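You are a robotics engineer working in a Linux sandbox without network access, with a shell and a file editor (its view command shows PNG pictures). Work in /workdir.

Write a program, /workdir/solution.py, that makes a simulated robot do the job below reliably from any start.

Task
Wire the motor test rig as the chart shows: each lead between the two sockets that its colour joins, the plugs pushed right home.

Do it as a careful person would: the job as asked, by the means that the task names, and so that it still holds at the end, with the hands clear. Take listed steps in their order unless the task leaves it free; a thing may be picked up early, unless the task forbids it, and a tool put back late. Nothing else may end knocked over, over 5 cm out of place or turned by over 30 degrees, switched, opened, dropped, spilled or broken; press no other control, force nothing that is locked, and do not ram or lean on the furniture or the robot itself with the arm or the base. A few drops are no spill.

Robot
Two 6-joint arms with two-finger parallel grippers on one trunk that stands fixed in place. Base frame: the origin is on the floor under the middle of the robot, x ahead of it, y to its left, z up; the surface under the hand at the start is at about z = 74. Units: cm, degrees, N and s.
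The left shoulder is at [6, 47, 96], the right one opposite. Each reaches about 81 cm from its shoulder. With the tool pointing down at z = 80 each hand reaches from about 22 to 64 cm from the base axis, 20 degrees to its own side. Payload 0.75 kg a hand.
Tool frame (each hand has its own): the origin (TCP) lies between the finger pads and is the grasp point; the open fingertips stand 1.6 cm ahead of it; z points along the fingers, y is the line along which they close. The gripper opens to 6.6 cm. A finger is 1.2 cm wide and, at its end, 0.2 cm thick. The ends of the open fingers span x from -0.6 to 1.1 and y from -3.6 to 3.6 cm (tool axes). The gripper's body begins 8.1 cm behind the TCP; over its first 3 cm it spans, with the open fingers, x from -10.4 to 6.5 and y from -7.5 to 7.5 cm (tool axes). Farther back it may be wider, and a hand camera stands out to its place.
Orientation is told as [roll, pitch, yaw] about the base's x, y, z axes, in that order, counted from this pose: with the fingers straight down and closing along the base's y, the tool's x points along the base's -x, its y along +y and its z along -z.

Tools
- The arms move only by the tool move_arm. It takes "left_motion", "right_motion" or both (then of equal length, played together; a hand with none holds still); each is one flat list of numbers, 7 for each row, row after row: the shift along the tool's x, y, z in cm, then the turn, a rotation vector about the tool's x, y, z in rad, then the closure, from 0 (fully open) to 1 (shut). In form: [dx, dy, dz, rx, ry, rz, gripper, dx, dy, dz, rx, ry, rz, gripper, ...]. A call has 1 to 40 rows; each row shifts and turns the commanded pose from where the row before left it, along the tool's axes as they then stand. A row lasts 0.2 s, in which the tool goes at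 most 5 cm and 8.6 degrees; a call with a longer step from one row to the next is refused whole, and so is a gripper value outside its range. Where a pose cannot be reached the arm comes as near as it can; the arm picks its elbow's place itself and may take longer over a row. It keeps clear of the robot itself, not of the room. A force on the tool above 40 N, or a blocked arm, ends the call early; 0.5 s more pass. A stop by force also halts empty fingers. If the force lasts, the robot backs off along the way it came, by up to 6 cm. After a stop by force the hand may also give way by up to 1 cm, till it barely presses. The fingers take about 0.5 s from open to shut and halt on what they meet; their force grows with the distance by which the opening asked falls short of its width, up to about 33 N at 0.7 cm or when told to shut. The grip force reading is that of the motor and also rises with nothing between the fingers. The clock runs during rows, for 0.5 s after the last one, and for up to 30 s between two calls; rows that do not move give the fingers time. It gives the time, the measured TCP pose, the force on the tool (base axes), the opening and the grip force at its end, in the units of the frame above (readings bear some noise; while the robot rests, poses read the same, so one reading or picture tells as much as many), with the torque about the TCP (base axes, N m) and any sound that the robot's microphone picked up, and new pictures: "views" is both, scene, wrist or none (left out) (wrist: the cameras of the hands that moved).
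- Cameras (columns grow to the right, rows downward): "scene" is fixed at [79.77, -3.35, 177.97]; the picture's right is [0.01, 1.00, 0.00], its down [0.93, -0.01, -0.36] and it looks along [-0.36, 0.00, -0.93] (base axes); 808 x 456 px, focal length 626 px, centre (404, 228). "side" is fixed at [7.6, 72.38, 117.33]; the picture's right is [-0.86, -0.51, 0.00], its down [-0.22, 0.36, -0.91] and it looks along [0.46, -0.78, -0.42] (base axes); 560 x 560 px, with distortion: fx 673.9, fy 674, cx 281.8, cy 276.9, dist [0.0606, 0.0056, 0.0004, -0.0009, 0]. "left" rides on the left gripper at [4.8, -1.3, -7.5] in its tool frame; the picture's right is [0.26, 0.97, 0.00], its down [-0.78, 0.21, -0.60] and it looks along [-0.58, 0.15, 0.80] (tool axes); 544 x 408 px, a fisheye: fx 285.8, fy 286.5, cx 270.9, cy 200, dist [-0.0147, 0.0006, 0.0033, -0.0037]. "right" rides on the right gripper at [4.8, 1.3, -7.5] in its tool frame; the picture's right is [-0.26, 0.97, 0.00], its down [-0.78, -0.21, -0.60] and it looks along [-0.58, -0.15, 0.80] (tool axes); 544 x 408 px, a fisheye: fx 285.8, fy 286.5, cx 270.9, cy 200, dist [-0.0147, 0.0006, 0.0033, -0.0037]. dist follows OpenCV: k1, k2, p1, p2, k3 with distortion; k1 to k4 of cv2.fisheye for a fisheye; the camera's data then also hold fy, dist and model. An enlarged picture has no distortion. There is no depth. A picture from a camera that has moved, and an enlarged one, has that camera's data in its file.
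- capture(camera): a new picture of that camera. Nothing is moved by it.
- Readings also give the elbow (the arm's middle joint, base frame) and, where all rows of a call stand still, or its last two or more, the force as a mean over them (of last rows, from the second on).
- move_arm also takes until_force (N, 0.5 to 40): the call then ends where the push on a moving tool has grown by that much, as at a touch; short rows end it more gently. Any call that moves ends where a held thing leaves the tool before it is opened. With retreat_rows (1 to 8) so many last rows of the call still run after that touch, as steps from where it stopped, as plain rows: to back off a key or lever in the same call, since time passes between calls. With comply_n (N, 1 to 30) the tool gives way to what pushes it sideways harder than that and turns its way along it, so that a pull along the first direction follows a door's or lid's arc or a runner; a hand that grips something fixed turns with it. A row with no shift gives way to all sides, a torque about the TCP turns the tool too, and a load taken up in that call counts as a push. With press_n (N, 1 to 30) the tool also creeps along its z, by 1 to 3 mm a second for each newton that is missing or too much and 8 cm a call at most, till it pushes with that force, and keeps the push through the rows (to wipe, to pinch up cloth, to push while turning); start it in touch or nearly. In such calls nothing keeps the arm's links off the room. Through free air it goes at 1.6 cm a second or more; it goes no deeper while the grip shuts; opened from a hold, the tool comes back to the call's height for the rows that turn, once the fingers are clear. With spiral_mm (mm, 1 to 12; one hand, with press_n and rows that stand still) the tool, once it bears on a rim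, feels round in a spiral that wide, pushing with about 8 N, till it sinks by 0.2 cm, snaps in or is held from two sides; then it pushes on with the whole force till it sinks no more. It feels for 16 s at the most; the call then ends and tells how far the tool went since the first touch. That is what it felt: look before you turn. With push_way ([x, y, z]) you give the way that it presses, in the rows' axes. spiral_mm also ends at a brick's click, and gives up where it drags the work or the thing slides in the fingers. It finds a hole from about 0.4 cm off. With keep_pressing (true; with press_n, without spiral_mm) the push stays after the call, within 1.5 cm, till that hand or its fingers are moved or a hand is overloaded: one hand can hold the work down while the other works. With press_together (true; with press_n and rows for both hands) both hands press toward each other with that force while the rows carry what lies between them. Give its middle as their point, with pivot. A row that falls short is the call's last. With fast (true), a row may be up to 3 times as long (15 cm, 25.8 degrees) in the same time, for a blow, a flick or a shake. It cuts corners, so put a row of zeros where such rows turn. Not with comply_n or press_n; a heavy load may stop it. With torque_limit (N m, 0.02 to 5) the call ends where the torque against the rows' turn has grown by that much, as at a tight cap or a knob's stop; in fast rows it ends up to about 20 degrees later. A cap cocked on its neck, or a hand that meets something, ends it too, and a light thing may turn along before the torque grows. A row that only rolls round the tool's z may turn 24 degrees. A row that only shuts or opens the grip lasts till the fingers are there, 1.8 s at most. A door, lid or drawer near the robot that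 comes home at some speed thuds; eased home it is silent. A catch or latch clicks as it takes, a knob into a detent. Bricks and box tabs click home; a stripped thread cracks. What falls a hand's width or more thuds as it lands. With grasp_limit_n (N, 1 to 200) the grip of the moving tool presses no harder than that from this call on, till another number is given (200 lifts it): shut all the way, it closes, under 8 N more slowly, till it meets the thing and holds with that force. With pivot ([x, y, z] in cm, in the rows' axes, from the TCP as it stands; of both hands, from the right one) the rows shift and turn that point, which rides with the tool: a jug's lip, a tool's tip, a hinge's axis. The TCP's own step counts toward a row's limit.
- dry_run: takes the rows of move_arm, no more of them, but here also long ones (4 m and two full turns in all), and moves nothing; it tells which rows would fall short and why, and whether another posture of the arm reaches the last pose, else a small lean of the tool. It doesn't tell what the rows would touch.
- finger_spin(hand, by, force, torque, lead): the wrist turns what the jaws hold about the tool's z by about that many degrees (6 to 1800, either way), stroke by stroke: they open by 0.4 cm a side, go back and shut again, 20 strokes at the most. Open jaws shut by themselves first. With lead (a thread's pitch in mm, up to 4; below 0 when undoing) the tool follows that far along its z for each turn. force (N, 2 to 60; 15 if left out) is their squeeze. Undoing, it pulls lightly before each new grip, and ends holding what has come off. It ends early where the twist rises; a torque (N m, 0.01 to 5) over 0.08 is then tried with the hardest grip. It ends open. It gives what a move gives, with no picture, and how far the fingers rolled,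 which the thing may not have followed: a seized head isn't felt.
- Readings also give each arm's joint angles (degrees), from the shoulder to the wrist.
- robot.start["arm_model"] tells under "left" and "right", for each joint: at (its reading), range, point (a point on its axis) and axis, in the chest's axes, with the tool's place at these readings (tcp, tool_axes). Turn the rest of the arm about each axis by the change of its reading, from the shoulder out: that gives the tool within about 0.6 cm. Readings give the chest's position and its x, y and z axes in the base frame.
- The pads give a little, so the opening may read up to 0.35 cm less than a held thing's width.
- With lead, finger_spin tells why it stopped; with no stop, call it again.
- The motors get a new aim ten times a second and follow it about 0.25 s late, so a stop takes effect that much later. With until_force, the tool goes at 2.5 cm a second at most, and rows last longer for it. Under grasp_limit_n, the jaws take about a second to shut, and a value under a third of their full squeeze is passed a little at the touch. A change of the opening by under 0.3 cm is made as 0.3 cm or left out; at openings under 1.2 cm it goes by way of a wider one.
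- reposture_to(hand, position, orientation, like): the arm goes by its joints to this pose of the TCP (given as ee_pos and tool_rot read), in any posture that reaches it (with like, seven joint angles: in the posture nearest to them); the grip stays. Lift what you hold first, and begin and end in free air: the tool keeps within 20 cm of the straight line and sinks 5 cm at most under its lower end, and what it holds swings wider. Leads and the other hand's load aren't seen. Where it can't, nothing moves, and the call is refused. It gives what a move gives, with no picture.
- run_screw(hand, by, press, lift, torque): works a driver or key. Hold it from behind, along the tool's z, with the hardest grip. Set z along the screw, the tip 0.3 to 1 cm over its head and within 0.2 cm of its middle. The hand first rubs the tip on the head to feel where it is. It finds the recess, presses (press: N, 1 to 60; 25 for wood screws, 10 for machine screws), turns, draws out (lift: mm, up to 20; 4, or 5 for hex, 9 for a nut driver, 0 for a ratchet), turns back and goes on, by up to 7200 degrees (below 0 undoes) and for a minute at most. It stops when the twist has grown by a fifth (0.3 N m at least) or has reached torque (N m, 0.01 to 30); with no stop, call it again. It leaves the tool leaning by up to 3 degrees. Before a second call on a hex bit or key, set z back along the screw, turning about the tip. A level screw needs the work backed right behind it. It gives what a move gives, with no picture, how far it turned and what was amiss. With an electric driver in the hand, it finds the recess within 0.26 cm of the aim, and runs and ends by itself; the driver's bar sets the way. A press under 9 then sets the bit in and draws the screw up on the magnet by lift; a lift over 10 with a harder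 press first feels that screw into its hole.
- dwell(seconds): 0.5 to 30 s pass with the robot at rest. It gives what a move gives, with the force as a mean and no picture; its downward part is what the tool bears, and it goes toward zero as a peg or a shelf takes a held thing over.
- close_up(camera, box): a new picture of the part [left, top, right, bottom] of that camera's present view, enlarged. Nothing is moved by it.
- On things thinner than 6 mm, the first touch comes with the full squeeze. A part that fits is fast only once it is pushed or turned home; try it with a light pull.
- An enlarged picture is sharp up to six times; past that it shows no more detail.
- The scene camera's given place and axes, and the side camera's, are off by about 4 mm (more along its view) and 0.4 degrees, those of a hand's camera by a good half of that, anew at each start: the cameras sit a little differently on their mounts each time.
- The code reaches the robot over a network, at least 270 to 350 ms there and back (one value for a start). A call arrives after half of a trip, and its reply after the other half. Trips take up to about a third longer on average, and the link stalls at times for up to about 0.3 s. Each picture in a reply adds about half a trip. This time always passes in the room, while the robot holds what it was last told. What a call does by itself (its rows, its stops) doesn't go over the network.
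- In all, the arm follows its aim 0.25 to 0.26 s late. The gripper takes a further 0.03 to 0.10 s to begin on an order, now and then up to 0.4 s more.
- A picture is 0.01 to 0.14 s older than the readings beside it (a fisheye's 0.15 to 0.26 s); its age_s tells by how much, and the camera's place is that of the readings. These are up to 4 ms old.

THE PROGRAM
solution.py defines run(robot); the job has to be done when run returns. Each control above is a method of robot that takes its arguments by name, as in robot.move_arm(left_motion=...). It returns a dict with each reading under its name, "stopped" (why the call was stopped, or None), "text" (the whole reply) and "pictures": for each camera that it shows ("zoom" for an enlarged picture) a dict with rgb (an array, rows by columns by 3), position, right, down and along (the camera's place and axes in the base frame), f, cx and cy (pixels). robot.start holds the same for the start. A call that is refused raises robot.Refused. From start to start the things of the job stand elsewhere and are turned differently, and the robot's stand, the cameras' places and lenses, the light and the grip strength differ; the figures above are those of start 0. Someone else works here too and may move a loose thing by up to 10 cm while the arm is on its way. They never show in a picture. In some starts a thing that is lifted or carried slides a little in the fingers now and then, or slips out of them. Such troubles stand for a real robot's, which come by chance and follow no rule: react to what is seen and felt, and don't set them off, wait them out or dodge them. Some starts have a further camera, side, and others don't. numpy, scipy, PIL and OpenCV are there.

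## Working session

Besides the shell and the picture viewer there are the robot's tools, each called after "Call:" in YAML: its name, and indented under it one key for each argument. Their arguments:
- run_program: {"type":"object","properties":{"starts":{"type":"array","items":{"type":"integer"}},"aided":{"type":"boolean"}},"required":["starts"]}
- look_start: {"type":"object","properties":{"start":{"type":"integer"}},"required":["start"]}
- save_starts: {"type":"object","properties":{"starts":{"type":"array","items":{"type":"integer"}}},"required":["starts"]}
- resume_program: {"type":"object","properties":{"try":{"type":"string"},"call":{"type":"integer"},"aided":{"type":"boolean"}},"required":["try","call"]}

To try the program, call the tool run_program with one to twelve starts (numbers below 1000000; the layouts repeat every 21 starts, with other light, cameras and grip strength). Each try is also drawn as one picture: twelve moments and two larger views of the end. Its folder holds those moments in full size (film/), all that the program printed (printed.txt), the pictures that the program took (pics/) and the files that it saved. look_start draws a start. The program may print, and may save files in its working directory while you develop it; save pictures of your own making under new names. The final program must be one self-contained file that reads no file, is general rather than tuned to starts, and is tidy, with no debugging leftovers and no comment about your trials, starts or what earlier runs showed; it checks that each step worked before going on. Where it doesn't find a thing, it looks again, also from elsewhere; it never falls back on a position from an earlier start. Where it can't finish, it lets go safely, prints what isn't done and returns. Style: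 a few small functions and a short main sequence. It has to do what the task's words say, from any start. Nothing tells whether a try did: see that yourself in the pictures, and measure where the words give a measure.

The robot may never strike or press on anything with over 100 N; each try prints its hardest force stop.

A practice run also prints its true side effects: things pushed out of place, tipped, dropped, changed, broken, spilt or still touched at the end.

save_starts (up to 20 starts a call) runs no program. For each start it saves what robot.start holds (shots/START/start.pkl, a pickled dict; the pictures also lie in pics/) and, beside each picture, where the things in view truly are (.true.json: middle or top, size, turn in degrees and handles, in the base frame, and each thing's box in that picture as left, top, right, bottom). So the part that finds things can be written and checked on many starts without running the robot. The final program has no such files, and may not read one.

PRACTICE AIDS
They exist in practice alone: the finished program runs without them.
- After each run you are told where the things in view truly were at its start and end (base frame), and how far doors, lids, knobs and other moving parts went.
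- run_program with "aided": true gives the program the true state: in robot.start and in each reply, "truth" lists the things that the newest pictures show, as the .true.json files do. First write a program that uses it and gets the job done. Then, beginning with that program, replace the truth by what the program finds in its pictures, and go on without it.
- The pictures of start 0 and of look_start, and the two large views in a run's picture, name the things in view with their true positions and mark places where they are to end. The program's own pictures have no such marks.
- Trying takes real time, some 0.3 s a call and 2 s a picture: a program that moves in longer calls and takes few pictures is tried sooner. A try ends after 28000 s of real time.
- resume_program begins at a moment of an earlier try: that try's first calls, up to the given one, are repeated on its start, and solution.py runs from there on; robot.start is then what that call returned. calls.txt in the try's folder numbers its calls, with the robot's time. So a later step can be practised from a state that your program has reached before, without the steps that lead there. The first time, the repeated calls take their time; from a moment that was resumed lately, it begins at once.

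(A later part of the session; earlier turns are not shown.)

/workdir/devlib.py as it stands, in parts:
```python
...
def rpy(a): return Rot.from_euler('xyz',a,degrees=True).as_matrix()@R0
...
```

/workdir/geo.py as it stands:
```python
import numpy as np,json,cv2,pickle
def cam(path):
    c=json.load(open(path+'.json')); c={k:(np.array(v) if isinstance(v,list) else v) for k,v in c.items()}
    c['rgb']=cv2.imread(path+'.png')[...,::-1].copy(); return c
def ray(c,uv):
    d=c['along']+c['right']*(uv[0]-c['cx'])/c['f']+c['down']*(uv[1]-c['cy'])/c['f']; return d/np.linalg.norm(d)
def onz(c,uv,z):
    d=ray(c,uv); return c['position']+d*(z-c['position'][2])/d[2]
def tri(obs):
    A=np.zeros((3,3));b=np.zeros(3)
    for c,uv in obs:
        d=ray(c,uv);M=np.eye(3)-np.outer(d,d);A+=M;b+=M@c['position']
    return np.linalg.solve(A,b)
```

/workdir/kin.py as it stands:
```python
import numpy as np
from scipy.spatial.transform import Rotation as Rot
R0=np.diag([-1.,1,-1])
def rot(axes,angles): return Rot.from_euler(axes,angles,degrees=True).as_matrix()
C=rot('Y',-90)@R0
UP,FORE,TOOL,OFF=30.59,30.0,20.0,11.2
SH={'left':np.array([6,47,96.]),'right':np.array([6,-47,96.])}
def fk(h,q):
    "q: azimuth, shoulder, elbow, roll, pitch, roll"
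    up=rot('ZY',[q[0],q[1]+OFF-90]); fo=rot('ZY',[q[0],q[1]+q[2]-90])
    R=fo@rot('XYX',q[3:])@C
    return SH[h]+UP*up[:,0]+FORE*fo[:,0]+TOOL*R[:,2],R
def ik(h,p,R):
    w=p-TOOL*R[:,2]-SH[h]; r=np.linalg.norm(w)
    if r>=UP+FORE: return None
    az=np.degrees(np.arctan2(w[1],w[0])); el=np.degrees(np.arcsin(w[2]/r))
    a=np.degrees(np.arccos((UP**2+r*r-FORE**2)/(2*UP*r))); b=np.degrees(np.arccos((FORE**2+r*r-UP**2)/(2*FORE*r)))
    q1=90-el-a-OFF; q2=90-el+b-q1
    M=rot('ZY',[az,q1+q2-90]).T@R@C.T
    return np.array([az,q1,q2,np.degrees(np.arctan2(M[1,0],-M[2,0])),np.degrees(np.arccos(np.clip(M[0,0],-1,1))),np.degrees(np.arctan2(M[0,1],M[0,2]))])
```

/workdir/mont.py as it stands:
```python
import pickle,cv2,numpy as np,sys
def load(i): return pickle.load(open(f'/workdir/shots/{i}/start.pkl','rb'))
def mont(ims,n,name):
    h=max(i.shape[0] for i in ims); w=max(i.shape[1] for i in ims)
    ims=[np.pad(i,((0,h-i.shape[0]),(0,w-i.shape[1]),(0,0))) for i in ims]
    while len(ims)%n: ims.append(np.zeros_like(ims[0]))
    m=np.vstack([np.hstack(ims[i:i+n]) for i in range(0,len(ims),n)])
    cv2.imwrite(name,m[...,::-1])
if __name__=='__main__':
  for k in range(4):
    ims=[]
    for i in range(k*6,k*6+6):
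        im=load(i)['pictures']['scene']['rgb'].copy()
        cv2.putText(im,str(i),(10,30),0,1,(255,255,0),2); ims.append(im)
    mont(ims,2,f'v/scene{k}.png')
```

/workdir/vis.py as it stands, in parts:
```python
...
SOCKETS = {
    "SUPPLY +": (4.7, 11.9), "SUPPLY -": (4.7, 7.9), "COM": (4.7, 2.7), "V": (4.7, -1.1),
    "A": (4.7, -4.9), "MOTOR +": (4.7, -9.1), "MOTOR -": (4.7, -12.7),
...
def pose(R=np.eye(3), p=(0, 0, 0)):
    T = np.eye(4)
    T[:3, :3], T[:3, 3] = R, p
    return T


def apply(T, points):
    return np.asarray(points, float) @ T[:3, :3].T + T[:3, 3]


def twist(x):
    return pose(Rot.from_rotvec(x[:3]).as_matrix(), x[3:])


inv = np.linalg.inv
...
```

```bash
cd /workdir; cat > t3.py <<'E'
from vis import *
from kin import *
from devlib import rpy
import pickle
np.set_printoptions(suppress=True,precision=2,linewidth=170)
out=pickle.load(open('cal.pkl','rb'))
def data(s,h):
    D=[]
    for (ss,i),(hh,n,q,T0,T,r) in out.items():
        if ss==s and hh==h and n>=10:
            tool=pose(rpy(r[h+'_tool_rot']),r[h+'_ee_pos'])
            q=ik(h,tool[:3,3],tool[:3,:3]); D.append((q,inv(tool)@T0,T,i))
    return D
def F(h,q): p,R=fk(h,q); return pose(R,p)
def grav(h,q):
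    e=1e-3; m=np.array([-1,0,-9.])
    z=lambda q: apply(F(h,q),m)[2]
    return np.array([-(z(q+e*np.eye(6)[j])-z(q))/np.radians(e) for j in range(6)])
for mode in (0,1):
  for s in (1,3,10,12):
    D={h:data(s,h) for h in SH}
    def res(x,pr=True):
        r=[]
        W=twist([0,0,x[0],x[1],x[2],x[3]])
        for k,h in enumerate(SH):
            y=x[4+k*20:24+k*20]
            for q,M,T,i in D[h]:
                dq=y[:6].copy()
                if mode: g=grav(h,q); dq[1:]+=y[12:17]*g[1:]/np.array([40,30,10,10,10])
                E=inv(W@T)@F(h,q+dq)@M@twist(y[6:12])
                r+=[*np.degrees(Rot.from_matrix(E[:3,:3]).as_rotvec()),*E[:3,3]*3]
        if pr: r+=list(.2*x/np.r_[.005,.7,.7,.2,np.tile(np.r_[[2]*6,[.004]*3,[.15]*3,[1]*8],2)])
        return np.array(r)
    x=least_squares(res,np.zeros(44)).x; r=res(x,False).reshape(-1,6)/[1,1,1,3,3,3]
    print(mode,s,'rms',r.std(0),'max',np.abs(r).max(0),'W',x[:4])
    for k in(0,1): y=x[4+k*20:24+k*20]; print('    dq',y[:6],'mount',np.degrees(y[6:9]),y[9:12],y[12:17] if mode else '')
E
python3 t3.py
```

```text
0 1 rms [0.11 0.13 0.13 0.08 0.07 0.06] max [0.24 0.32 0.34 0.13 0.14 0.15] W [0.01 0.23 0.31 0.43]
    dq [ 0.99 -0.48  0.11 -1.28  0.84 -0.97] mount [-0.05 -0.34 -0.3 ] [ 0.12 -0.08  0.3 ] 
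    dq [-1.36 -0.47 -0.24  5.03 -0.81 -2.62] mount [-0.01 -0.01 -0.03] [-0.1   0.22 -0.31] 
0 3 rms [0.08 0.08 0.1  0.05 0.05 0.04] max [0.18 0.18 0.27 0.13 0.12 0.12] W [-0.01 -0.2   0.14  0.41]
    dq [ 0.46 -0.62  0.32 -2.78 -0.48  2.55] mount [-0.2  -0.21 -0.1 ] [-0.07  0.11  0.34] 
    dq [-1.53 -0.66  0.77  2.66  1.71  2.14] mount [ 0.11 -0.08 -0.05] [0.11 0.2  0.07] 
0 10 rms [0.1  0.15 0.13 0.06 0.06 0.06] max [0.21 0.36 0.32 0.12 0.13 0.1 ] W [-0.   -0.1   0.21  0.06]
    dq [-1.08  0.4  -0.1   2.2  -0.59  1.07] mount [-0.09  0.07  0.05] [ 0.1  -0.25  0.02] 
    dq [ 0.56  0.49 -0.41 -2.27  0.8   1.32] mount [ 0.13 -0.11 -0.08] [ 0.06 -0.11 -0.47] 
0 12 rms [0.12 0.12 0.09 0.04 0.07 0.05] max [0.28 0.33 0.19 0.14 0.16 0.11] W [-0.01  0.25  0.33 -0.02]
    dq [-0.61  0.15  0.32  1.08 -1.82  0.38] mount [-0.1   0.19  0.16] [-0.04  0.1   0.27] 
    dq [-0.7   0.51 -0.37  0.39  0.85 -0.74] mount [-0.16  0.15  0.11] [-0.01 -0.01  0.05] 
1 1 rms [0.11 0.11 0.14 0.08 0.07 0.06] max [0.23 0.27 0.42 0.13 0.14 0.15] W [0.01 0.23 0.31 0.38]
    dq [ 0.99 -0.58  0.05 -1.26  0.83 -0.95] mount [-0.11 -0.37 -0.32] [ 0.12 -0.09  0.33] [ 0.08  0.1   0.25 -0.    0.01]
    dq [-1.36  0.03 -0.42  5.   -0.81 -2.63] mount [-0.06  0.01 -0.01] [-0.1   0.2  -0.29] [-0.33  0.17  0.25  0.16 -0.01]
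1 3 rms [0.09 0.07 0.1  0.05 0.05 0.04] max [0.18 0.17 0.26 0.12 0.12 0.1 ] W [-0.01 -0.19  0.14  0.41]
    dq [ 0.46 -0.77  0.29 -2.78 -0.48  2.55] mount [-0.2  -0.21 -0.1 ] [-0.07  0.1   0.35] [ 0.1   0.05  0.02 -0.04 -0.01]
    dq [-1.53 -0.1   0.56  2.66  1.71  2.14] mount [ 0.11 -0.09 -0.06] [0.11 0.2  0.05] [-0.4   0.19 -0.01 -0.22 -0.  ]
1 10 rms [0.09 0.12 0.13 0.06 0.06 0.06] max [0.2  0.3  0.3  0.1  0.12 0.09] W [-0.   -0.11  0.22  0.13]
    dq [-1.09 -0.16 -0.01  2.18 -0.61  1.05] mount [-0.03  0.09  0.06] [ 0.1  -0.23  0.  ] [ 0.36 -0.04 -0.25 -0.45  0.  ]
    dq [ 0.58  0.66 -0.44 -2.26  0.81  1.34] mount [ 0.21 -0.15 -0.1 ] [ 0.05 -0.1  -0.49] [-0.14 -0.   -0.3  -0.15 -0.  ]
1 12 rms [0.12 0.11 0.08 0.04 0.07 0.04] max [0.32 0.33 0.15 0.15 0.15 0.1 ] W [-0.01  0.27  0.34 -0.02]
    dq [-0.61  0.35 -0.14  1.09 -1.81  0.37] mount [-0.02  0.21  0.17] [-0.02  0.1   0.26] [-0.11  0.38 -0.17 -0.5   0.  ]
    dq [-0.72  0.92 -0.57  0.4   0.85 -0.74] mount [-0.13  0.15  0.1 ] [-0.01 -0.01  0.04] [-0.28  0.15 -0.12 -0.08 -0.01]
```

```bash
cd /workdir; mkdir -p src; cat > src/a_base.py <<'E'
"""Wires the motor test rig as its chart shows.

The rig serves as the target on which both arms are calibrated. A plug is taken off the table with
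the hand leaning over its cord, so that the hand, leaning the other way, holds it upright. A plug
that can't be taken so where it lies is first laid out in front of the rig.
Lengths are in cm, angles in degrees; poses are 4 x 4 matrices in the base frame.
"""
import itertools

import cv2
import numpy as np
from scipy.optimize import least_squares
from scipy.spatial.transform import Rotation

TABLE, DECK = 74.0, 78.0  # heights of the table and of the modules' tops
UP = np.array([0.0, 0.0, 1.0])


class Setback(Exception):
    """A step didn't work; the plug is looked for and tried anew."""


# ---------------------------------------------------------------- geometry

inv, norm = np.linalg.inv, np.linalg.norm


def unit(v):
    return v / norm(v, axis=-1, keepdims=True)


def rot(axes, angles):
    return Rotation.from_euler(axes, angles, degrees=True).as_matrix()


def rotvec(T):
    return Rotation.from_matrix(T[:3, :3]).as_rotvec()


def pose(R=np.eye(3), p=(0, 0, 0)):
    T = np.eye(4)
    T[:3, :3], T[:3, 3] = R, p
    return T


def twist(x):
    return pose(Rotation.from_rotvec(x[:3]).as_matrix(), x[3:])


def shifted(T, by):
    return pose(p=by) @ T


def apply(T, points):
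    return np.asarray(points, float) @ T[:3, :3].T + T[:3, 3]


def inside(x, y, box, margin=0.0):
    return (x > box[0] - margin) & (x < box[1] + margin) & (y > box[2] - margin) & (y < box[3] + margin)


DOWN = np.diag([-1.0, 1.0, -1.0])


def leaning(heading, lean):
    """Tool axes with the fingers leaning toward the heading and the camera on the other side."""
    return rot("ZY", [heading, -lean]) @ DOWN


class View:
    """An undistorted picture with its camera's pose T."""

    def __init__(self, pic):
        u, _, v = np.linalg.svd(np.column_stack([pic["right"], pic["down"], pic["along"]]))
        self.rgb, self.size = pic["rgb"], pic["rgb"].shape[1::-1]
        self.T = pose(u @ v, pic["position"])
        self.K = np.array([[pic["f"], 0, pic["cx"] - .5], [0, pic["f"], pic["cy"] - .5], [0, 0, 1]])

    def pixels(self, points, T=None):
        q = apply(inv(self.T if T is None else T), points) @ self.K.T
        return q[..., :2] / np.maximum(q[..., 2:], 1e-3)

    def ray(self, px):
        return unit(self.T[:3, :3] @ inv(self.K) @ np.r_[px, 1])

    def on_level(self, px, z):
        ray = self.ray(px)
        return self.T[:3, 3] + ray * (z - self.T[2, 3]) / min(ray[2], -1e-3)

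    def homography(self, plane, scale, half):
        """From the pixels of a top view of the plane to those of the picture."""
        to_plane = np.array([[0, -1 / scale, half], [-1 / scale, 0, half], [0, 0, 1]])
        return self.K @ (inv(self.T) @ plane)[:3, [0, 1, 3]] @ to_plane

    def top_view(self, plane, scale, half, image=None):
        return cv2.warpPerspective(self.rgb if image is None else image, self.homography(plane, scale, half),
                                   (2 * half * scale,) * 2, flags=cv2.INTER_LINEAR | cv2.WARP_INVERSE_MAP)


def grid(scale, half):
    """The x and y of a top view's pixels."""
    return half - np.mgrid[:2 * half * scale, :2 * half * scale] / scale

E
cat > src/b_arm.py <<'E'

# ---------------------------------------------------------------- the arms

WRIST_AXES = rot("Y", -90) @ DOWN
WIDE, NEAR = (70, 0, 474, 330), (130, 0, 410, 240)  # parts of a hand camera's view


class Arm:
    """One arm. Its poses are the true ones: the joints' readings plus their calibrated offsets."""

    def __init__(self, robot, side):
        self.robot, self.side, self.sign = robot, side, 1 if side == "left" else -1
        model = robot.start["arm_model"][side]
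        shoulder, elbow, wrist, tcp = np.array([*(model["point"][i] for i in (1, 3, 5)), model["tcp"]])
        self.shoulder = shoulder + robot.start["chest position"]
        self.links = norm([elbow - shoulder, wrist - elbow, tcp - wrist], axis=1)
        self.crook = np.degrees(np.arccos(unit(elbow - shoulder)[2])) - model["at"][1]
        self.limits = np.array(model["range"])[[0, 1, 3, 4, 5, 6]]
        self.offsets, self.mount_error, self.grip = np.zeros(6), np.zeros(6), 0.0
        self.take_in(robot.start)
        self.aim = self.reading
        self.mount = inv(self.reading) @ View(robot.start["pictures"][side]).T

    def take_in(self, reply):
        self.reading = pose(rot("xyz", reply[self.side + "_tool_rot"]) @ DOWN, reply[self.side + "_ee_pos"])
        self.width = reply[self.side + "_gripper_width"]
        self.force = np.array(reply[self.side + "_wrist_force"])

    def forward(self, q):
        upper, fore = rot("ZY", [q[0], q[1] + self.crook - 90]), rot("ZY", [q[0], q[1] + q[2] - 90])
        R = fore @ rot("XYX", q[3:]) @ WRIST_AXES
        return pose(R, self.shoulder + self.links @ [upper[:, 0], fore[:, 0], R[:, 2]])

    def joints(self, T):
        """Elbow up, wrist bent the usual way; beyond reach, the stretched arm."""
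        upper, fore, hand = self.links
        w = T[:3, 3] - hand * T[:3, 2] - self.shoulder
        r = norm(w)
        a, b = np.degrees(np.arccos(np.clip([(upper ** 2 + r * r - fore ** 2) / (2 * upper * r),
                                             (fore ** 2 + r * r - upper ** 2) / (2 * fore * r)], -1, 1)))
        heading, rise = np.degrees([np.arctan2(w[1], w[0]), np.arcsin(w[2] / r)])
        M = rot("ZY", [heading, b - rise]).T @ T[:3, :3] @ WRIST_AXES.T
        wrist = np.arctan2(M[1, 0], -M[2, 0]), np.arccos(np.clip(M[0, 0], -1, 1)), np.arctan2(M[0, 1], M[0, 2])
        return np.r_[heading, 90 - rise - a - self.crook, a + b + self.crook, np.degrees(wrist)]

    def ease(self, T):
        """By how many degrees the pose is clear of the joints' ends and of the singular postures."""
        q = self.joints(T)
        return min(self.limits[1, 1] - q[1], q[1] + 45, (q[2] - self.crook - 20) / 2, 140 - q[2],
                   105 - abs(q[3]), q[4] - 14, 116 - q[4], 165 - abs(q[5]))

    @property
    def tool(self):
        return self.forward(self.joints(self.reading) + self.offsets)

    def as_read(self, T):
        return self.forward(self.joints(T) - self.offsets)

    def play(self, path, rest=0, **options):
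        """Runs the commanded pose along the path; tells whether it got to the end."""
        steps = [inv(a) @ b for a, b in zip([self.aim] + path, path)] + [np.eye(4)] * rest
        self.aim = path[-1] if path else self.aim
        for first in range(0, len(steps), 40):
            rows = [float(v) for s in steps[first:first + 40] for v in (*s[:3, 3], *rotvec(s), self.grip)]
            self.reply = self.robot.move_arm(**{self.side + "_motion": rows}, **options)
            self.take_in(self.reply)
            if self.reply["stopped"] or "out of reach" in self.reply["text"]:
                self.aim = self.reading
                return False
        return True

    def line(self, goal, step):
        """A straight path of commanded poses."""
        turn, shift = rotvec(inv(self.aim) @ goal), goal[:3, 3] - self.aim[:3, 3]
        n = int(max(norm(shift) / step, norm(turn) / .12)) + 1
        return [shifted(self.aim @ twist(np.r_[turn * t, 0, 0, 0]), shift * t) for t in np.arange(1, n + 1) / n]

    def sweep(self, q0, q1):
        """A path on which all joints turn evenly."""
        n = int(np.abs(q1 - q0).max() / 9) + 1
        while True:
            path = [self.forward(q) for q in np.linspace(q0, q1, n + 1)]
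            steps = [inv(a) @ b for a, b in zip(path, path[1:])]
            excess = max(max(norm(s[:3, 3]) / 3.5, norm(rotvec(s)) / .14) for s in steps)
            if excess <= 1:
                return path[1:]
            n = int(n * excess) + 1

    def swing(self, T, rest=0):
        return self.play(self.sweep(self.joints(self.aim), self.joints(T) - self.offsets), rest)

    def slide(self, T, step=2.0, rest=0, **options):
        return self.play(self.line(self.as_read(T), step), rest, **options)

    def nudge(self, by, step=1.0, rest=0, **options):
        return self.play(self.line(shifted(self.aim, by), step), rest, **options)

    def open_to(self, width, rest=2):
        self.grip = float(np.clip(1 - width / 6.6, 0, 1))
        self.play([], rest)

    def look(self, box=WIDE):
        view = View(self.robot.close_up(camera=self.side, box=list(box))["pictures"]["zoom"])
        view.arm, view.q, view.width = self, self.joints(view.T @ inv(self.mount)), self.width
        view.T = self.camera(view.q)
        return view

    def camera(self, q):
        return self.forward(q + self.offsets) @ self.mount @ twist(self.mount_error)

E
cat > src/c_rig.py <<'E'

# ---------------------------------------------------------------- the rig

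# In the rig's frame: x away from its user, y to the left, z = 0 on the modules' tops.
SOCKETS = {"SUPPLY +": (4.7, 11.9), "SUPPLY -": (4.7, 7.9), "METER COM": (4.7, 2.7), "METER V": (4.7, -1.1),
           "METER A": (4.7, -4.9), "MOTOR +": (4.7, -9.1), "MOTOR -": (4.7, -12.7),
           "SWITCH IN": (-4.7, 10.2), "SWITCH OUT": (-4.7, 5.8),
           "SPEED LOW": (-4.7, -2.4), "SPEED WIPER": (-4.7, -6.4), "SPEED HIGH": (-4.7, -10.4)}
RED_SOCKETS = ("SUPPLY +", "METER V", "METER A", "MOTOR +")
BOARD = (-7.1, 12.2, -15.1, 15.1)  # boxes are (x from, x to, y from, y to)
MODULES = {(3.4, 11.6, 5.5, 14.2): (75, 110, 115), (3.4, 11.6, -6.9, 4.6): (215, 215, 200),
           (3.4, 11.6, -14.2, -7.7): (85, 85, 85), (-6.0, 1.5, 3.0, 12.9): (140, 140, 140),
           (-6.0, 1.5, -12.6, -0.2): (200, 190, 140)}
FITTINGS = ((-2.7, -0.7, 6.7, 9.3), (-2.7, -0.7, -7.4, -5.4), (6.8, 9.0, -13.7, -8.3))  # rocker, knob, motor
MARKS = [*SOCKETS.values(), *((x + 1.5, y) for x, y in SOCKETS.values()),  # sockets, labels, titles, displays
         *((x, y) for x in (8.6, 10.7) for y in (11.7, 9.9, 8.1, 0.7, -1.1, -2.9)), (10.7, -10), (10.7, -12),
         *((0.6, y) for y in (9.8, 8.0, 6.2, -5.4, -7.4))]
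FACE = 24, 17  # pixels per cm and half width of the picture of the rig's face


def drawn_face():
    x, y = grid(*FACE)
    face = np.full(x.shape + (3,), (110, 145, 165), np.uint8)
    face[inside(x, y, BOARD)] = 150, 120, 80
    for box, colour in MODULES.items():
        face[inside(x, y, box)] = colour
    for name, (sx, sy) in SOCKETS.items():
        r = np.hypot(x - sx, y - sy)
        face[r < .75] = (200, 70, 65) if name in RED_SOCKETS else 60
        face[r < .3] = 160
        face[r < .23] = 45
    return face


def flat_parts():
    x, y = grid(*FACE)
    tops = np.any([inside(x, y, box, -.25) for box in MODULES], 0)
    return (tops & ~np.any([inside(x, y, box, .2) for box in FITTINGS], 0)).astype(np.uint8)


def correlate(image, patch, mask):
    score = cv2.matchTemplate(image, patch, cv2.TM_CCOEFF_NORMED, mask=mask)
    return np.where(np.abs(score) <= 1, score, 0)


def best_of(score):
    return np.array(np.unravel_index(np.argmax(score), score.shape))


def search_rig(view):
    """(Score, rough pose) of the rig, found by sliding its drawing over a top view."""
    scale, half, plane = 3, 44, pose(p=(50, 0, DECK))
    top, middle = view.top_view(plane, scale, half), FACE[1] * scale
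    face = cv2.resize(drawn_face(), (2 * middle,) * 2, interpolation=cv2.INTER_AREA)
    mask, found = inside(*grid(scale, FACE[1]), BOARD).astype(np.uint8), []
    for yaw in range(-45, 46, 3):
        M = cv2.getRotationMatrix2D((middle, middle), yaw, 1)
        score = correlate(top, cv2.warpAffine(face, M, mask.shape), cv2.warpAffine(mask, M, mask.shape))
        found.append((score.max(), plane @ pose(rot("Z", yaw), (*(half - (best_of(score) + middle) / scale), 0))))
    return max(found, key=lambda f: f[0])


def peak(score):
    """The best match's shift (columns, rows) from the map's middle, or None."""
    i, j = best_of(score)
    if score[i, j] < .6 or not (0 < i < len(score) - 1 and 0 < j < len(score) - 1):
        return None
    fine = [(a - c) / (2 * (a + c - 2 * b) - 1e-9) for a, b, c in (score[i, j - 1:j + 2], score[i - 1:i + 2, j])]
    return np.array([j, i]) + fine - len(score) // 2


class Rig:
    """The rig's pose T and face, and the sightings of it that calibrate the arms."""

    def __init__(self, T, arms):
        self.T, self.rough, self.arms = T, T, arms
        self.face, self.marks, self.flat = drawn_face(), list(SOCKETS.values()), flat_parts()
        self.sightings = []

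    def socket(self, name):
        return apply(self.T, (*SOCKETS[name], 0))

    def match(self, view, reach, shrink):
        """For each mark in view, its place and how well it matches at each shift in the shrunk picture."""
        S, size = np.diag([1 / shrink, 1 / shrink, 1]), tuple(s // shrink for s in view.size)
        H = S @ view.homography(self.T, *FACE)
        rgb = cv2.GaussianBlur(cv2.warpAffine(cv2.blur(view.rgb, (2 * shrink - 1,) * 2), S[:2], size), (0, 0), .7)
        rgb = cv2.copyMakeBorder(rgb, *[reach] * 4, cv2.BORDER_REPLICATE)
        fine = cv2.warpPerspective(self.face, np.diag([3, 3, 1]) @ H, (3 * size[0], 3 * size[1]))
        face = cv2.GaussianBlur(fine, (0, 0), 2.5)[::3, ::3]
        flat = cv2.warpPerspective(self.flat, H, size, flags=cv2.INTER_NEAREST)
        for x, y in self.marks:
            square = [(x + a, y + b, 0) for a, b in 1.05 * np.array([(-1, -1), (-1, 1), (1, 1), (1, -1)])]
            px = view.pixels(apply(self.T, square)) / shrink
            (u0, v0), (u1, v1) = np.floor(px.min(0)).astype(int), np.ceil(px.max(0)).astype(int)
            if min(u0, v0) < 0 or u1 > size[0] or v1 > size[1] or v1 - v0 < 5:
                continue
            mask = np.zeros((v1 - v0, u1 - u0), np.uint8)
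            mask = cv2.fillConvexPoly(mask, np.round(px - (u0, v0)).astype(np.int32), 1) & flat[v0:v1, u0:u1]
            patch = face[v0:v1, u0:u1]
            if mask.sum() >= 20 and patch[mask > 0].std(0).max() > 6:
                yield apply(self.T, (x, y, 0)), correlate(rgb[v0:v1 + 2 * reach, u0:u1 + 2 * reach], patch, mask)

    def align(self, view, doubt):
        """Corrects the view's pose, which is off by about doubt degrees; gives the number of marks that agree."""
        f, start, spread = view.K[0, 0], view.T, doubt * np.repeat([.01, .2], 3)
        maps = [score for _, score in self.match(view, int(f * np.radians(doubt) / 2) + 3, 2)]
        if not maps:
            return 0
        votes = sum(cv2.dilate(np.maximum(m, 0) ** 3, np.ones((5, 5))) for m in maps)
        dv, du = 2 * (best_of(cv2.GaussianBlur(votes, (0, 0), 1.5)) - len(votes) // 2)
        x = np.array([dv / f, -du / f, 0, 0, 0, 0])
        for reach, shrink in ((7, 2), (5, 1), (3, 1)):
            view.T = start @ twist(x)
            shifts = [(point, peak(score)) for point, score in self.match(view, reach, shrink)]
            pairs = [(point, view.pixels(point) + shrink * d) for point, d in shifts if d is not None]
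            if len(pairs) < 3:
                view.T = start
                return 0
            points, px = map(np.array, zip(*pairs))
            for width in (reach * shrink / 2, .6 * shrink):
                x = least_squares(lambda x: np.r_[(view.pixels(points, start @ twist(x)) - px).ravel(), x / spread / 2],
                                  x, loss="cauchy", f_scale=width, x_scale=spread).x
        view.T = start @ twist(x)
        return int((norm(view.pixels(points) - px, axis=1) < 1.2).sum())

    def note(self, view):
        self.sightings.append((view.arm, view.q, inv(self.T) @ view.T))

    def calibrate(self):
        """Fits the rig's pose, the joints' offsets and the cameras' mounts to all sightings."""
        spread = np.r_[.03, 1, 1, .15, np.tile(np.r_[1.5, 1, 1, 3, 3, 3, [.004] * 3, [.25] * 3], 2)]

        def misfit(x):
            self.T = self.rough @ twist(np.r_[0, 0, x[:4]])
            for arm, part in zip(self.arms, x[4:].reshape(2, 12)):
                arm.offsets, arm.mount_error = part[:6].copy(), part[6:].copy()
            errors = [inv(self.T @ seen) @ arm.camera(q) for arm, q, seen in self.sightings]
            return np.concatenate([np.r_[rotvec(E) / .0025, E[:3, 3] / .07] for E in errors] + [x / spread])

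        return misfit(least_squares(misfit, 0 * spread, x_scale=spread, loss="soft_l1", f_scale=2).x)

    def photograph(self, views):
        """Replaces the drawn face by the one that the aligned views show."""
        x, y = grid(*FACE)
        points, tops, weights = apply(self.T, np.dstack([x, y, 0 * x])), [], []
        for view in views:
            to_camera = view.T[:3, 3] - points
            sharpness = view.K[0, 0] * to_camera[..., 2] / norm(to_camera, axis=2) ** 2
            weights.append(sharpness ** 4 * (view.top_view(self.T, *FACE, 255 * ~fingers(view, .25)) > 250))
            tops.append(view.top_view(self.T, *FACE))
        seen = np.sum(weights, 0) > 0
        self.face = np.take_along_axis(np.array(tops), np.argmax(weights, 0)[None, ..., None], 0)[0]
        self.flat, self.marks = self.flat & seen, MARKS

E
python3 - <<'E'
from geo import *
c=cam('runs/003_start0/pics/003_scene')
print(onz(c,(400,121),74),onz(c,(86,119),74),[onz(c,(400,103),z) for z in (76,78,80,82)])
s=cam('start0/pics/000_side'); print([onz(s,p,74) for p in ((391,559),(530,335))])
c=cam('shots/21/pics/000_scene'); print([onz(c,p,74) for p in ((165,310),(260,445))])
c=cam('shots/10/pics/000_scene'); print([onz(c,p,74) for p in ((800,143),(700,195),(505,440))])
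E
```

```text
[17.18490199 -3.7342078  74.        ] [ 16.37868676 -63.77310661  74.        ] [array([14.46321053, -3.71195873, 76.        ]), array([15.74411255, -3.70485941, 78.        ]), array([17.02501457, -3.69776009, 80.        ]), array([18.30591659, -3.69066077, 82.        ])]
[array([20.10217015, 34.10295262, 74.        ]), array([18.47458531, -8.39473084, 74.        ])]
[array([19.38793718,  4.95771097, 74.        ]), array([ 19.67131439, -28.52088722,  74.        ])]
[array([ 19.13554619, -96.28226066,  74.        ]), array([ 26.78443661, -46.14685801,  74.        ]), array([19.94219862, 35.68777035, 74.        ])]
```

```bash
cd /workdir; df -h . | tail -1; cat > devwrap.py <<'E'

# ---- dev only
import pickle as _pickle, time as _time, traceback as _tb
class _Log:
    def __init__(s, robot):
        s._r, s.log, s.start, s.Refused = robot, [], robot.start, robot.Refused
        s._keep('start', {}, robot.start)
    def _keep(s, name, k, r):
        r = dict(r); r['pictures'] = {c: {a: b for a, b in p.items() if a != 'rgb'} for c, p in r.get('pictures', {}).items()}
        s.log.append((name, k, r))
    def __getattr__(s, name):
        def f(**k):
            r = getattr(s._r, name)(**k); s._keep(name, k, r); return r
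        return f
_notes = []
def dbg(*a):
    _notes.append(f"[{len(_robot.log)-1}] " + ' '.join(str(np.round(x, 2)) if isinstance(x, (float, np.ndarray)) else str(x) for x in a))
    if _live: print(_notes[-1])
_run, _live = run, False
def run(robot):
    global _robot
    _robot = _Log(robot); np.set_printoptions(suppress=True, precision=2, linewidth=200)
    try: _run(_robot)
    except Exception: _notes.append(_tb.format_exc()); raise
    finally:
        if not _live:
            _pickle.dump(_robot.log, open('log.pkl', 'wb')); open('notes.txt', 'w').write('\n'.join(_notes) + '\n')
E
cat > replay.py <<'E'
import pickle,glob,cv2,numpy as np,types,sys,os
def load(run):
    L=pickle.load(open(f'{run}/log.pkl','rb'))
    files=sorted(glob.glob(f'{run}/pics/*.png'),key=lambda f:int(os.path.basename(f).split('_')[0])); used=set()
    for name,k,r in L:
        for c,p in r['pictures'].items():
            f=next((f for f in files if f not in used and f.endswith(f'_{c}.png')),None); used.add(f); p['file']=f
    return L
def fill(r):
    r=dict(r); r['pictures']={c:dict(p,rgb=cv2.imread(p['file'])[...,::-1].copy()) for c,p in r['pictures'].items() if p['file']}; return r
class End(BaseException): pass
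class Replay:
    class Refused(Exception): pass
    def __init__(s,run,upto=1e9):
        s.L=load(run); s.i=0; s.start=fill(s.L[0][2]); s.upto=upto
    def __getattr__(s,name):
        def f(**k):
            s.i+=1
            if s.i>=min(len(s.L),s.upto+1): raise End('end')
            if s.L[s.i][0]!=name: raise End(f'diverged at {s.i}: {name} vs {s.L[s.i][0]}')
            return fill(s.L[s.i][2])
        return f
def module(path):
    m=types.ModuleType('sol'); exec(compile(open(path).read(),path,'exec'),m.__dict__); m._live=True; return m
def lib():
    m=types.ModuleType('sol'); src=''.join(open(f).read() for f in sorted(glob.glob('/workdir/src/*.py')))
    open('/tmp/lib.py','w').write(src); exec(compile(src,'/tmp/lib.py','exec'),m.__dict__); m.dbg=lambda *a:None; return m
np.set_printoptions(suppress=True,precision=2,linewidth=200)
E
cat > src/d_see.py <<'E'

# ---------------------------------------------------------------- plugs in pictures


def fingers(view, margin):
    """Where the fingers, grown by the margin, hide a hand camera's view."""
    mask, tool = np.zeros(view.size[::-1], np.uint8), view.T @ inv(view.arm.mount @ twist(view.arm.mount_error))
    outline = np.array([(.5, 0, 1.6), (.5, .2, 1.6), (2.7, .3, -4.6), (2.7, 2.6, -4.6), (2, .4, -6.6), (2, 2.6, -6.6)])
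    outline += margin * np.array([(1, -1, 1), (1, 1, 1), (1, -1, 0), (1, 1, 0), (1, -1, 0), (1, 1, 0)])
    for side in (1, -1):
        points = np.vstack([(outline + (0, view.width / 2, 0)) * (x, side, 1) for x in (1, -1)])
        cv2.fillConvexPoly(mask, cv2.convexHull(view.pixels(apply(tool, points)).astype(np.int32)), 1)
    return mask.astype(np.uint8) > 0

E
sed -i 's/255 \* ~fingers(view, .25)) > 250)/np.float32(~fingers(view, .25))) > .99)/' src/c_rig.py
cat > e5.py <<'E'
def survey(robot, arms):
    score, T = search_rig(View(robot.start["pictures"]["scene"]))
    rig, views = Rig(T, arms), []
    for arm in arms:
        arm.swing(pose(leaning(0, 0), (30, 30 * arm.sign, 100)))
    for arm in arms:
        for heading, lean, back, height in ((-55, 5, 8, 14), (-10, 10, 10, 16), (-10, 45, 6, 13), (-70, 45, 6, 13)):
            R = leaning(heading * arm.sign, lean)
            for extra in range(0, 30):
                away = unit(np.r_[(arm.shoulder - T[:3, 3])[:2], 0])
                goal = pose(R, T[:3, 3] - back * rot("Z", heading * arm.sign)[:, 0] + height * UP + extra * away)
                if arm.ease(goal) > 3: break
            arm.swing(goal, 1)
            views.append(arm.look())
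            n = rig.align(views[-1], 7)
            dbg(arm.side, extra, n)
            if n >= 6: rig.note(views[-1])
        arm.swing(pose(leaning(0, 0), (30, 30 * arm.sign, 100)))
    dbg(rig.calibrate().std())
    for v in views:
        v.T = v.arm.camera(v.q); dbg(rig.align(v, 1.5))
    rig.photograph(views); rig.sightings = []
    for v in views:
        n = rig.align(v, 1.5); dbg(n)
        if n >= 10: rig.note(v)
    dbg(rig.calibrate().std(), rig.T[:3, 3], arms[0].offsets, arms[0].mount_error, arms[1].offsets, arms[1].mount_error)
    rig.views = views
    return rig

def settle(arm, goal, axes=(1,1,1), tol=.07, n=4):
    for i in range(n):
        e = (goal[:3, 3] - arm.tool[:3, 3]) * axes
        dbg('settle', e)
        if norm(e) < tol: break
        arm.nudge(e)

def run(robot):
    global rig, arms
    arms = [Arm(robot, s) for s in ("left", "right")]
    rig = survey(robot, arms)
    arm = arms[0]
    c=np.array([36.9,28.4,74.55]); az=19
    u=rot('Z',az)[:,0]; R=leaning(az,-40); G=np.array([0,0,1.3])
    T=pose(R,c+0.75*u-R@G)
    arm.grip=.6
    arm.swing(shifted(T,8*UP))
    arm.slide(shifted(T,1.5*UP)); settle(arm,shifted(T,1.5*UP),(1,1,0),.15)
    arm.look(NEAR)
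    for i in range(7):
        arm.nudge(-.4*UP); dbg(arm.tool[:3,3]-T[:3,3],arm.force,(arm.reading-arm.aim)[:3,3])
    arm.open_to(0); dbg(arm.width,arm.tool[:3,3]-T[:3,3])
    arm.look(NEAR)
    arm.slide(shifted(T,8*UP))
    arm.look((210,50,330,200))
    R=leaning(-15,50); S=rig.socket('SUPPLY +')
    H=pose(R,S+3.4*UP-R@G)
    arm.swing(shifted(H,9*UP))
    arm.look((210,50,330,200))
    arm.slide(shifted(H,1*UP),rest=1); settle(arm,shifted(H,1*UP))
    v=arm.look(NEAR); T0=v.T; dbg(rig.align(v,1.5),(v.T-T0)[:3,3])
    arm.look((210,50,330,200))
E
cat src/*.py e5.py devwrap.py > solution.py
```

```text
/dev/vda        252G  1.9G   80G   3% /
```

Call:
run_program:
  starts: [0]
  aided: true

```text
start 0: the program ran to its end; ended at 79 s after 45 calls; force stops 0; side effects: rig red b is still touched; picture: runs/007_start0/film.png
truly, at the start (base frame, cm): red lead middle [46.6, 34.1, 74.2]; red plug middle [35.5, 32.4, 74.6], turned -71.0 degrees; red plug middle [36.9, 28.4, 74.6], turned -71.0 degrees; yellow lead middle [51.6, 23.9, 74.2]; yellow plug middle [40.3, 23.7, 74.6], turned -78.0 degrees; yellow plug middle [41.2, 19.6, 74.6], turned -78.0 degrees; green lead middle [50.5, 15.7, 74.2]; green plug middle [40.0, 11.9, 74.6], turned -59.0 degrees; green plug middle [42.2, 8.3, 74.6], turned -59.0 degrees; blue lead middle [43.0, -27.3, 74.2]; blue plug middle [31.6, -27.7, 74.6], turned -55.0 degrees; blue plug middle [34.0, -31.1, 74.6], turned -55.0 degrees; black lead middle [68.2, -35.3, 74.2]; black plug middle [57.9, -39.7, 74.6], turned -56.0 degrees; black plug middle [60.2, -43.2, 74.6], turned -56.0 degrees; wiring chart middle [77.0, 0.8, 87.3], turned -94.0 degrees
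truly, at the end (base frame, cm): red lead middle [56.3, 11.4, 81.0]; red plug middle [47.8, 24.5, 75.2], turned -175.0 degrees; red plug middle [53.8, 1.8, 82.6], turned -104.0 degrees; yellow lead middle [51.6, 23.8, 74.2]; yellow plug middle [40.4, 23.7, 74.6], turned -82.0 degrees; yellow plug middle [41.2, 19.6, 74.6], turned -78.0 degrees; green lead middle [50.5, 15.7, 74.2]; green plug middle [40.0, 11.9, 74.6], turned -59.0 degrees; green plug middle [42.2, 8.3, 74.6], turned -59.0 degrees; blue lead middle [43.0, -27.3, 74.2]; blue plug middle [31.6, -27.7, 74.6], turned -55.0 degrees; blue plug middle [34.0, -31.1, 74.6], turned -55.0 degrees; black lead middle [68.2, -35.3, 74.2]; black plug middle [57.9, -39.7, 74.6], turned -56.0 degrees; black plug middle [60.2, -43.2, 74.6], turned -56.0 degrees; wiring chart middle [77.0, 0.8, 87.3], turned -94.0 degrees
```

```bash
cd /workdir; R=$(ls -d runs/* | tail -1); cat $R/notes.txt; python3 - <<E
from replay import *
from mont import mont
m=module('solution.py'); m._live=True; m.dbg=lambda *a:None
V=[]; look=m.Arm.look
def lk(s,*a):
    v=look(s,*a); V.append(v); return v
m.Arm.look=lk
m.run(Replay('$R'))
ims=[]
for v in V[:4]+V[8:]:
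    im=v.rgb.copy(); c,_=cv2.findContours(np.uint8(m.fingers(v,0)),cv2.RETR_LIST,cv2.CHAIN_APPROX_NONE); cv2.drawContours(im,c,-1,(255,0,255)); ims.append(im)
ims.append(cv2.resize(m.rig.face,(544,544),interpolation=cv2.INTER_AREA))
mont(ims,4,'v/m.png')
E
```

```text
[4] left 6 12
[6] left 7 8
[8] left 1 11
[10] left 0 9
[13] right 0 10
[15] right 0 9
[17] right 0 11
[19] right 0 9
[20] 0.93
[20] 12
[20] 8
[20] 11
[20] 9
[20] 10
[20] 9
[20] 11
[20] 9
[20] 36
[20] 33
[20] 41
[20] 31
[20] 39
[20] 34
[20] 39
[20] 35
[20] 0.57 [ 50.47 -10.67  78.06] [-0.45  0.5  -0.37  0.58 -3.8   1.63] [ 0.    0.    0.   -0.02 -0.28  0.43] [-0.7   0.29  0.06  0.77 -3.17 -1.02] [ 0.    0.    0.   -0.03 -0.03  0.11]
[22] settle [ 0.03  0.27 -0.  ]
[23] settle [-0.01  0.22 -0.  ]
[24] settle [-0.09  0.1  -0.  ]
[26] [ 0.1  -0.03  1.51] [-1.4  0.2  3.3] [ 0.09 -0.52  0.41]
[27] [ 0.05 -0.03  1.09] [-2.6 -0.2  3.7] [ 0.04 -0.52  0.39]
[28] [-0.05  0.05  0.64] [-4.1  0.6  2.8] [-0.05 -0.45  0.35]
[29] [-0.02  0.03  0.38] [-5.8  0.6  5.9] [-0.02 -0.47  0.49]
[30] [-0.05 -0.01 -0.19] [-5.7  1.5  3.6] [-0.05 -0.52  0.32]
[31] [-0.05  0.04 -0.43] [-7.2  2.4  9.1] [-0.05 -0.47  0.48]
[32] [-0.04  0.04 -0.44] [-8.   3.8 19.1] [-0.03 -0.47  0.87]
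[33] 1.04 [ 0.01  0.18 -0.43]
[39] settle [ 0.    0.24 -0.73]
[40] settle [0.05 0.06 0.  ]
[41] settle [ 0.01 -0.02  0.16]
[42] settle [-0.   -0.08  0.19]
[44] 10 [-0.1  -0.04  0.02]
```

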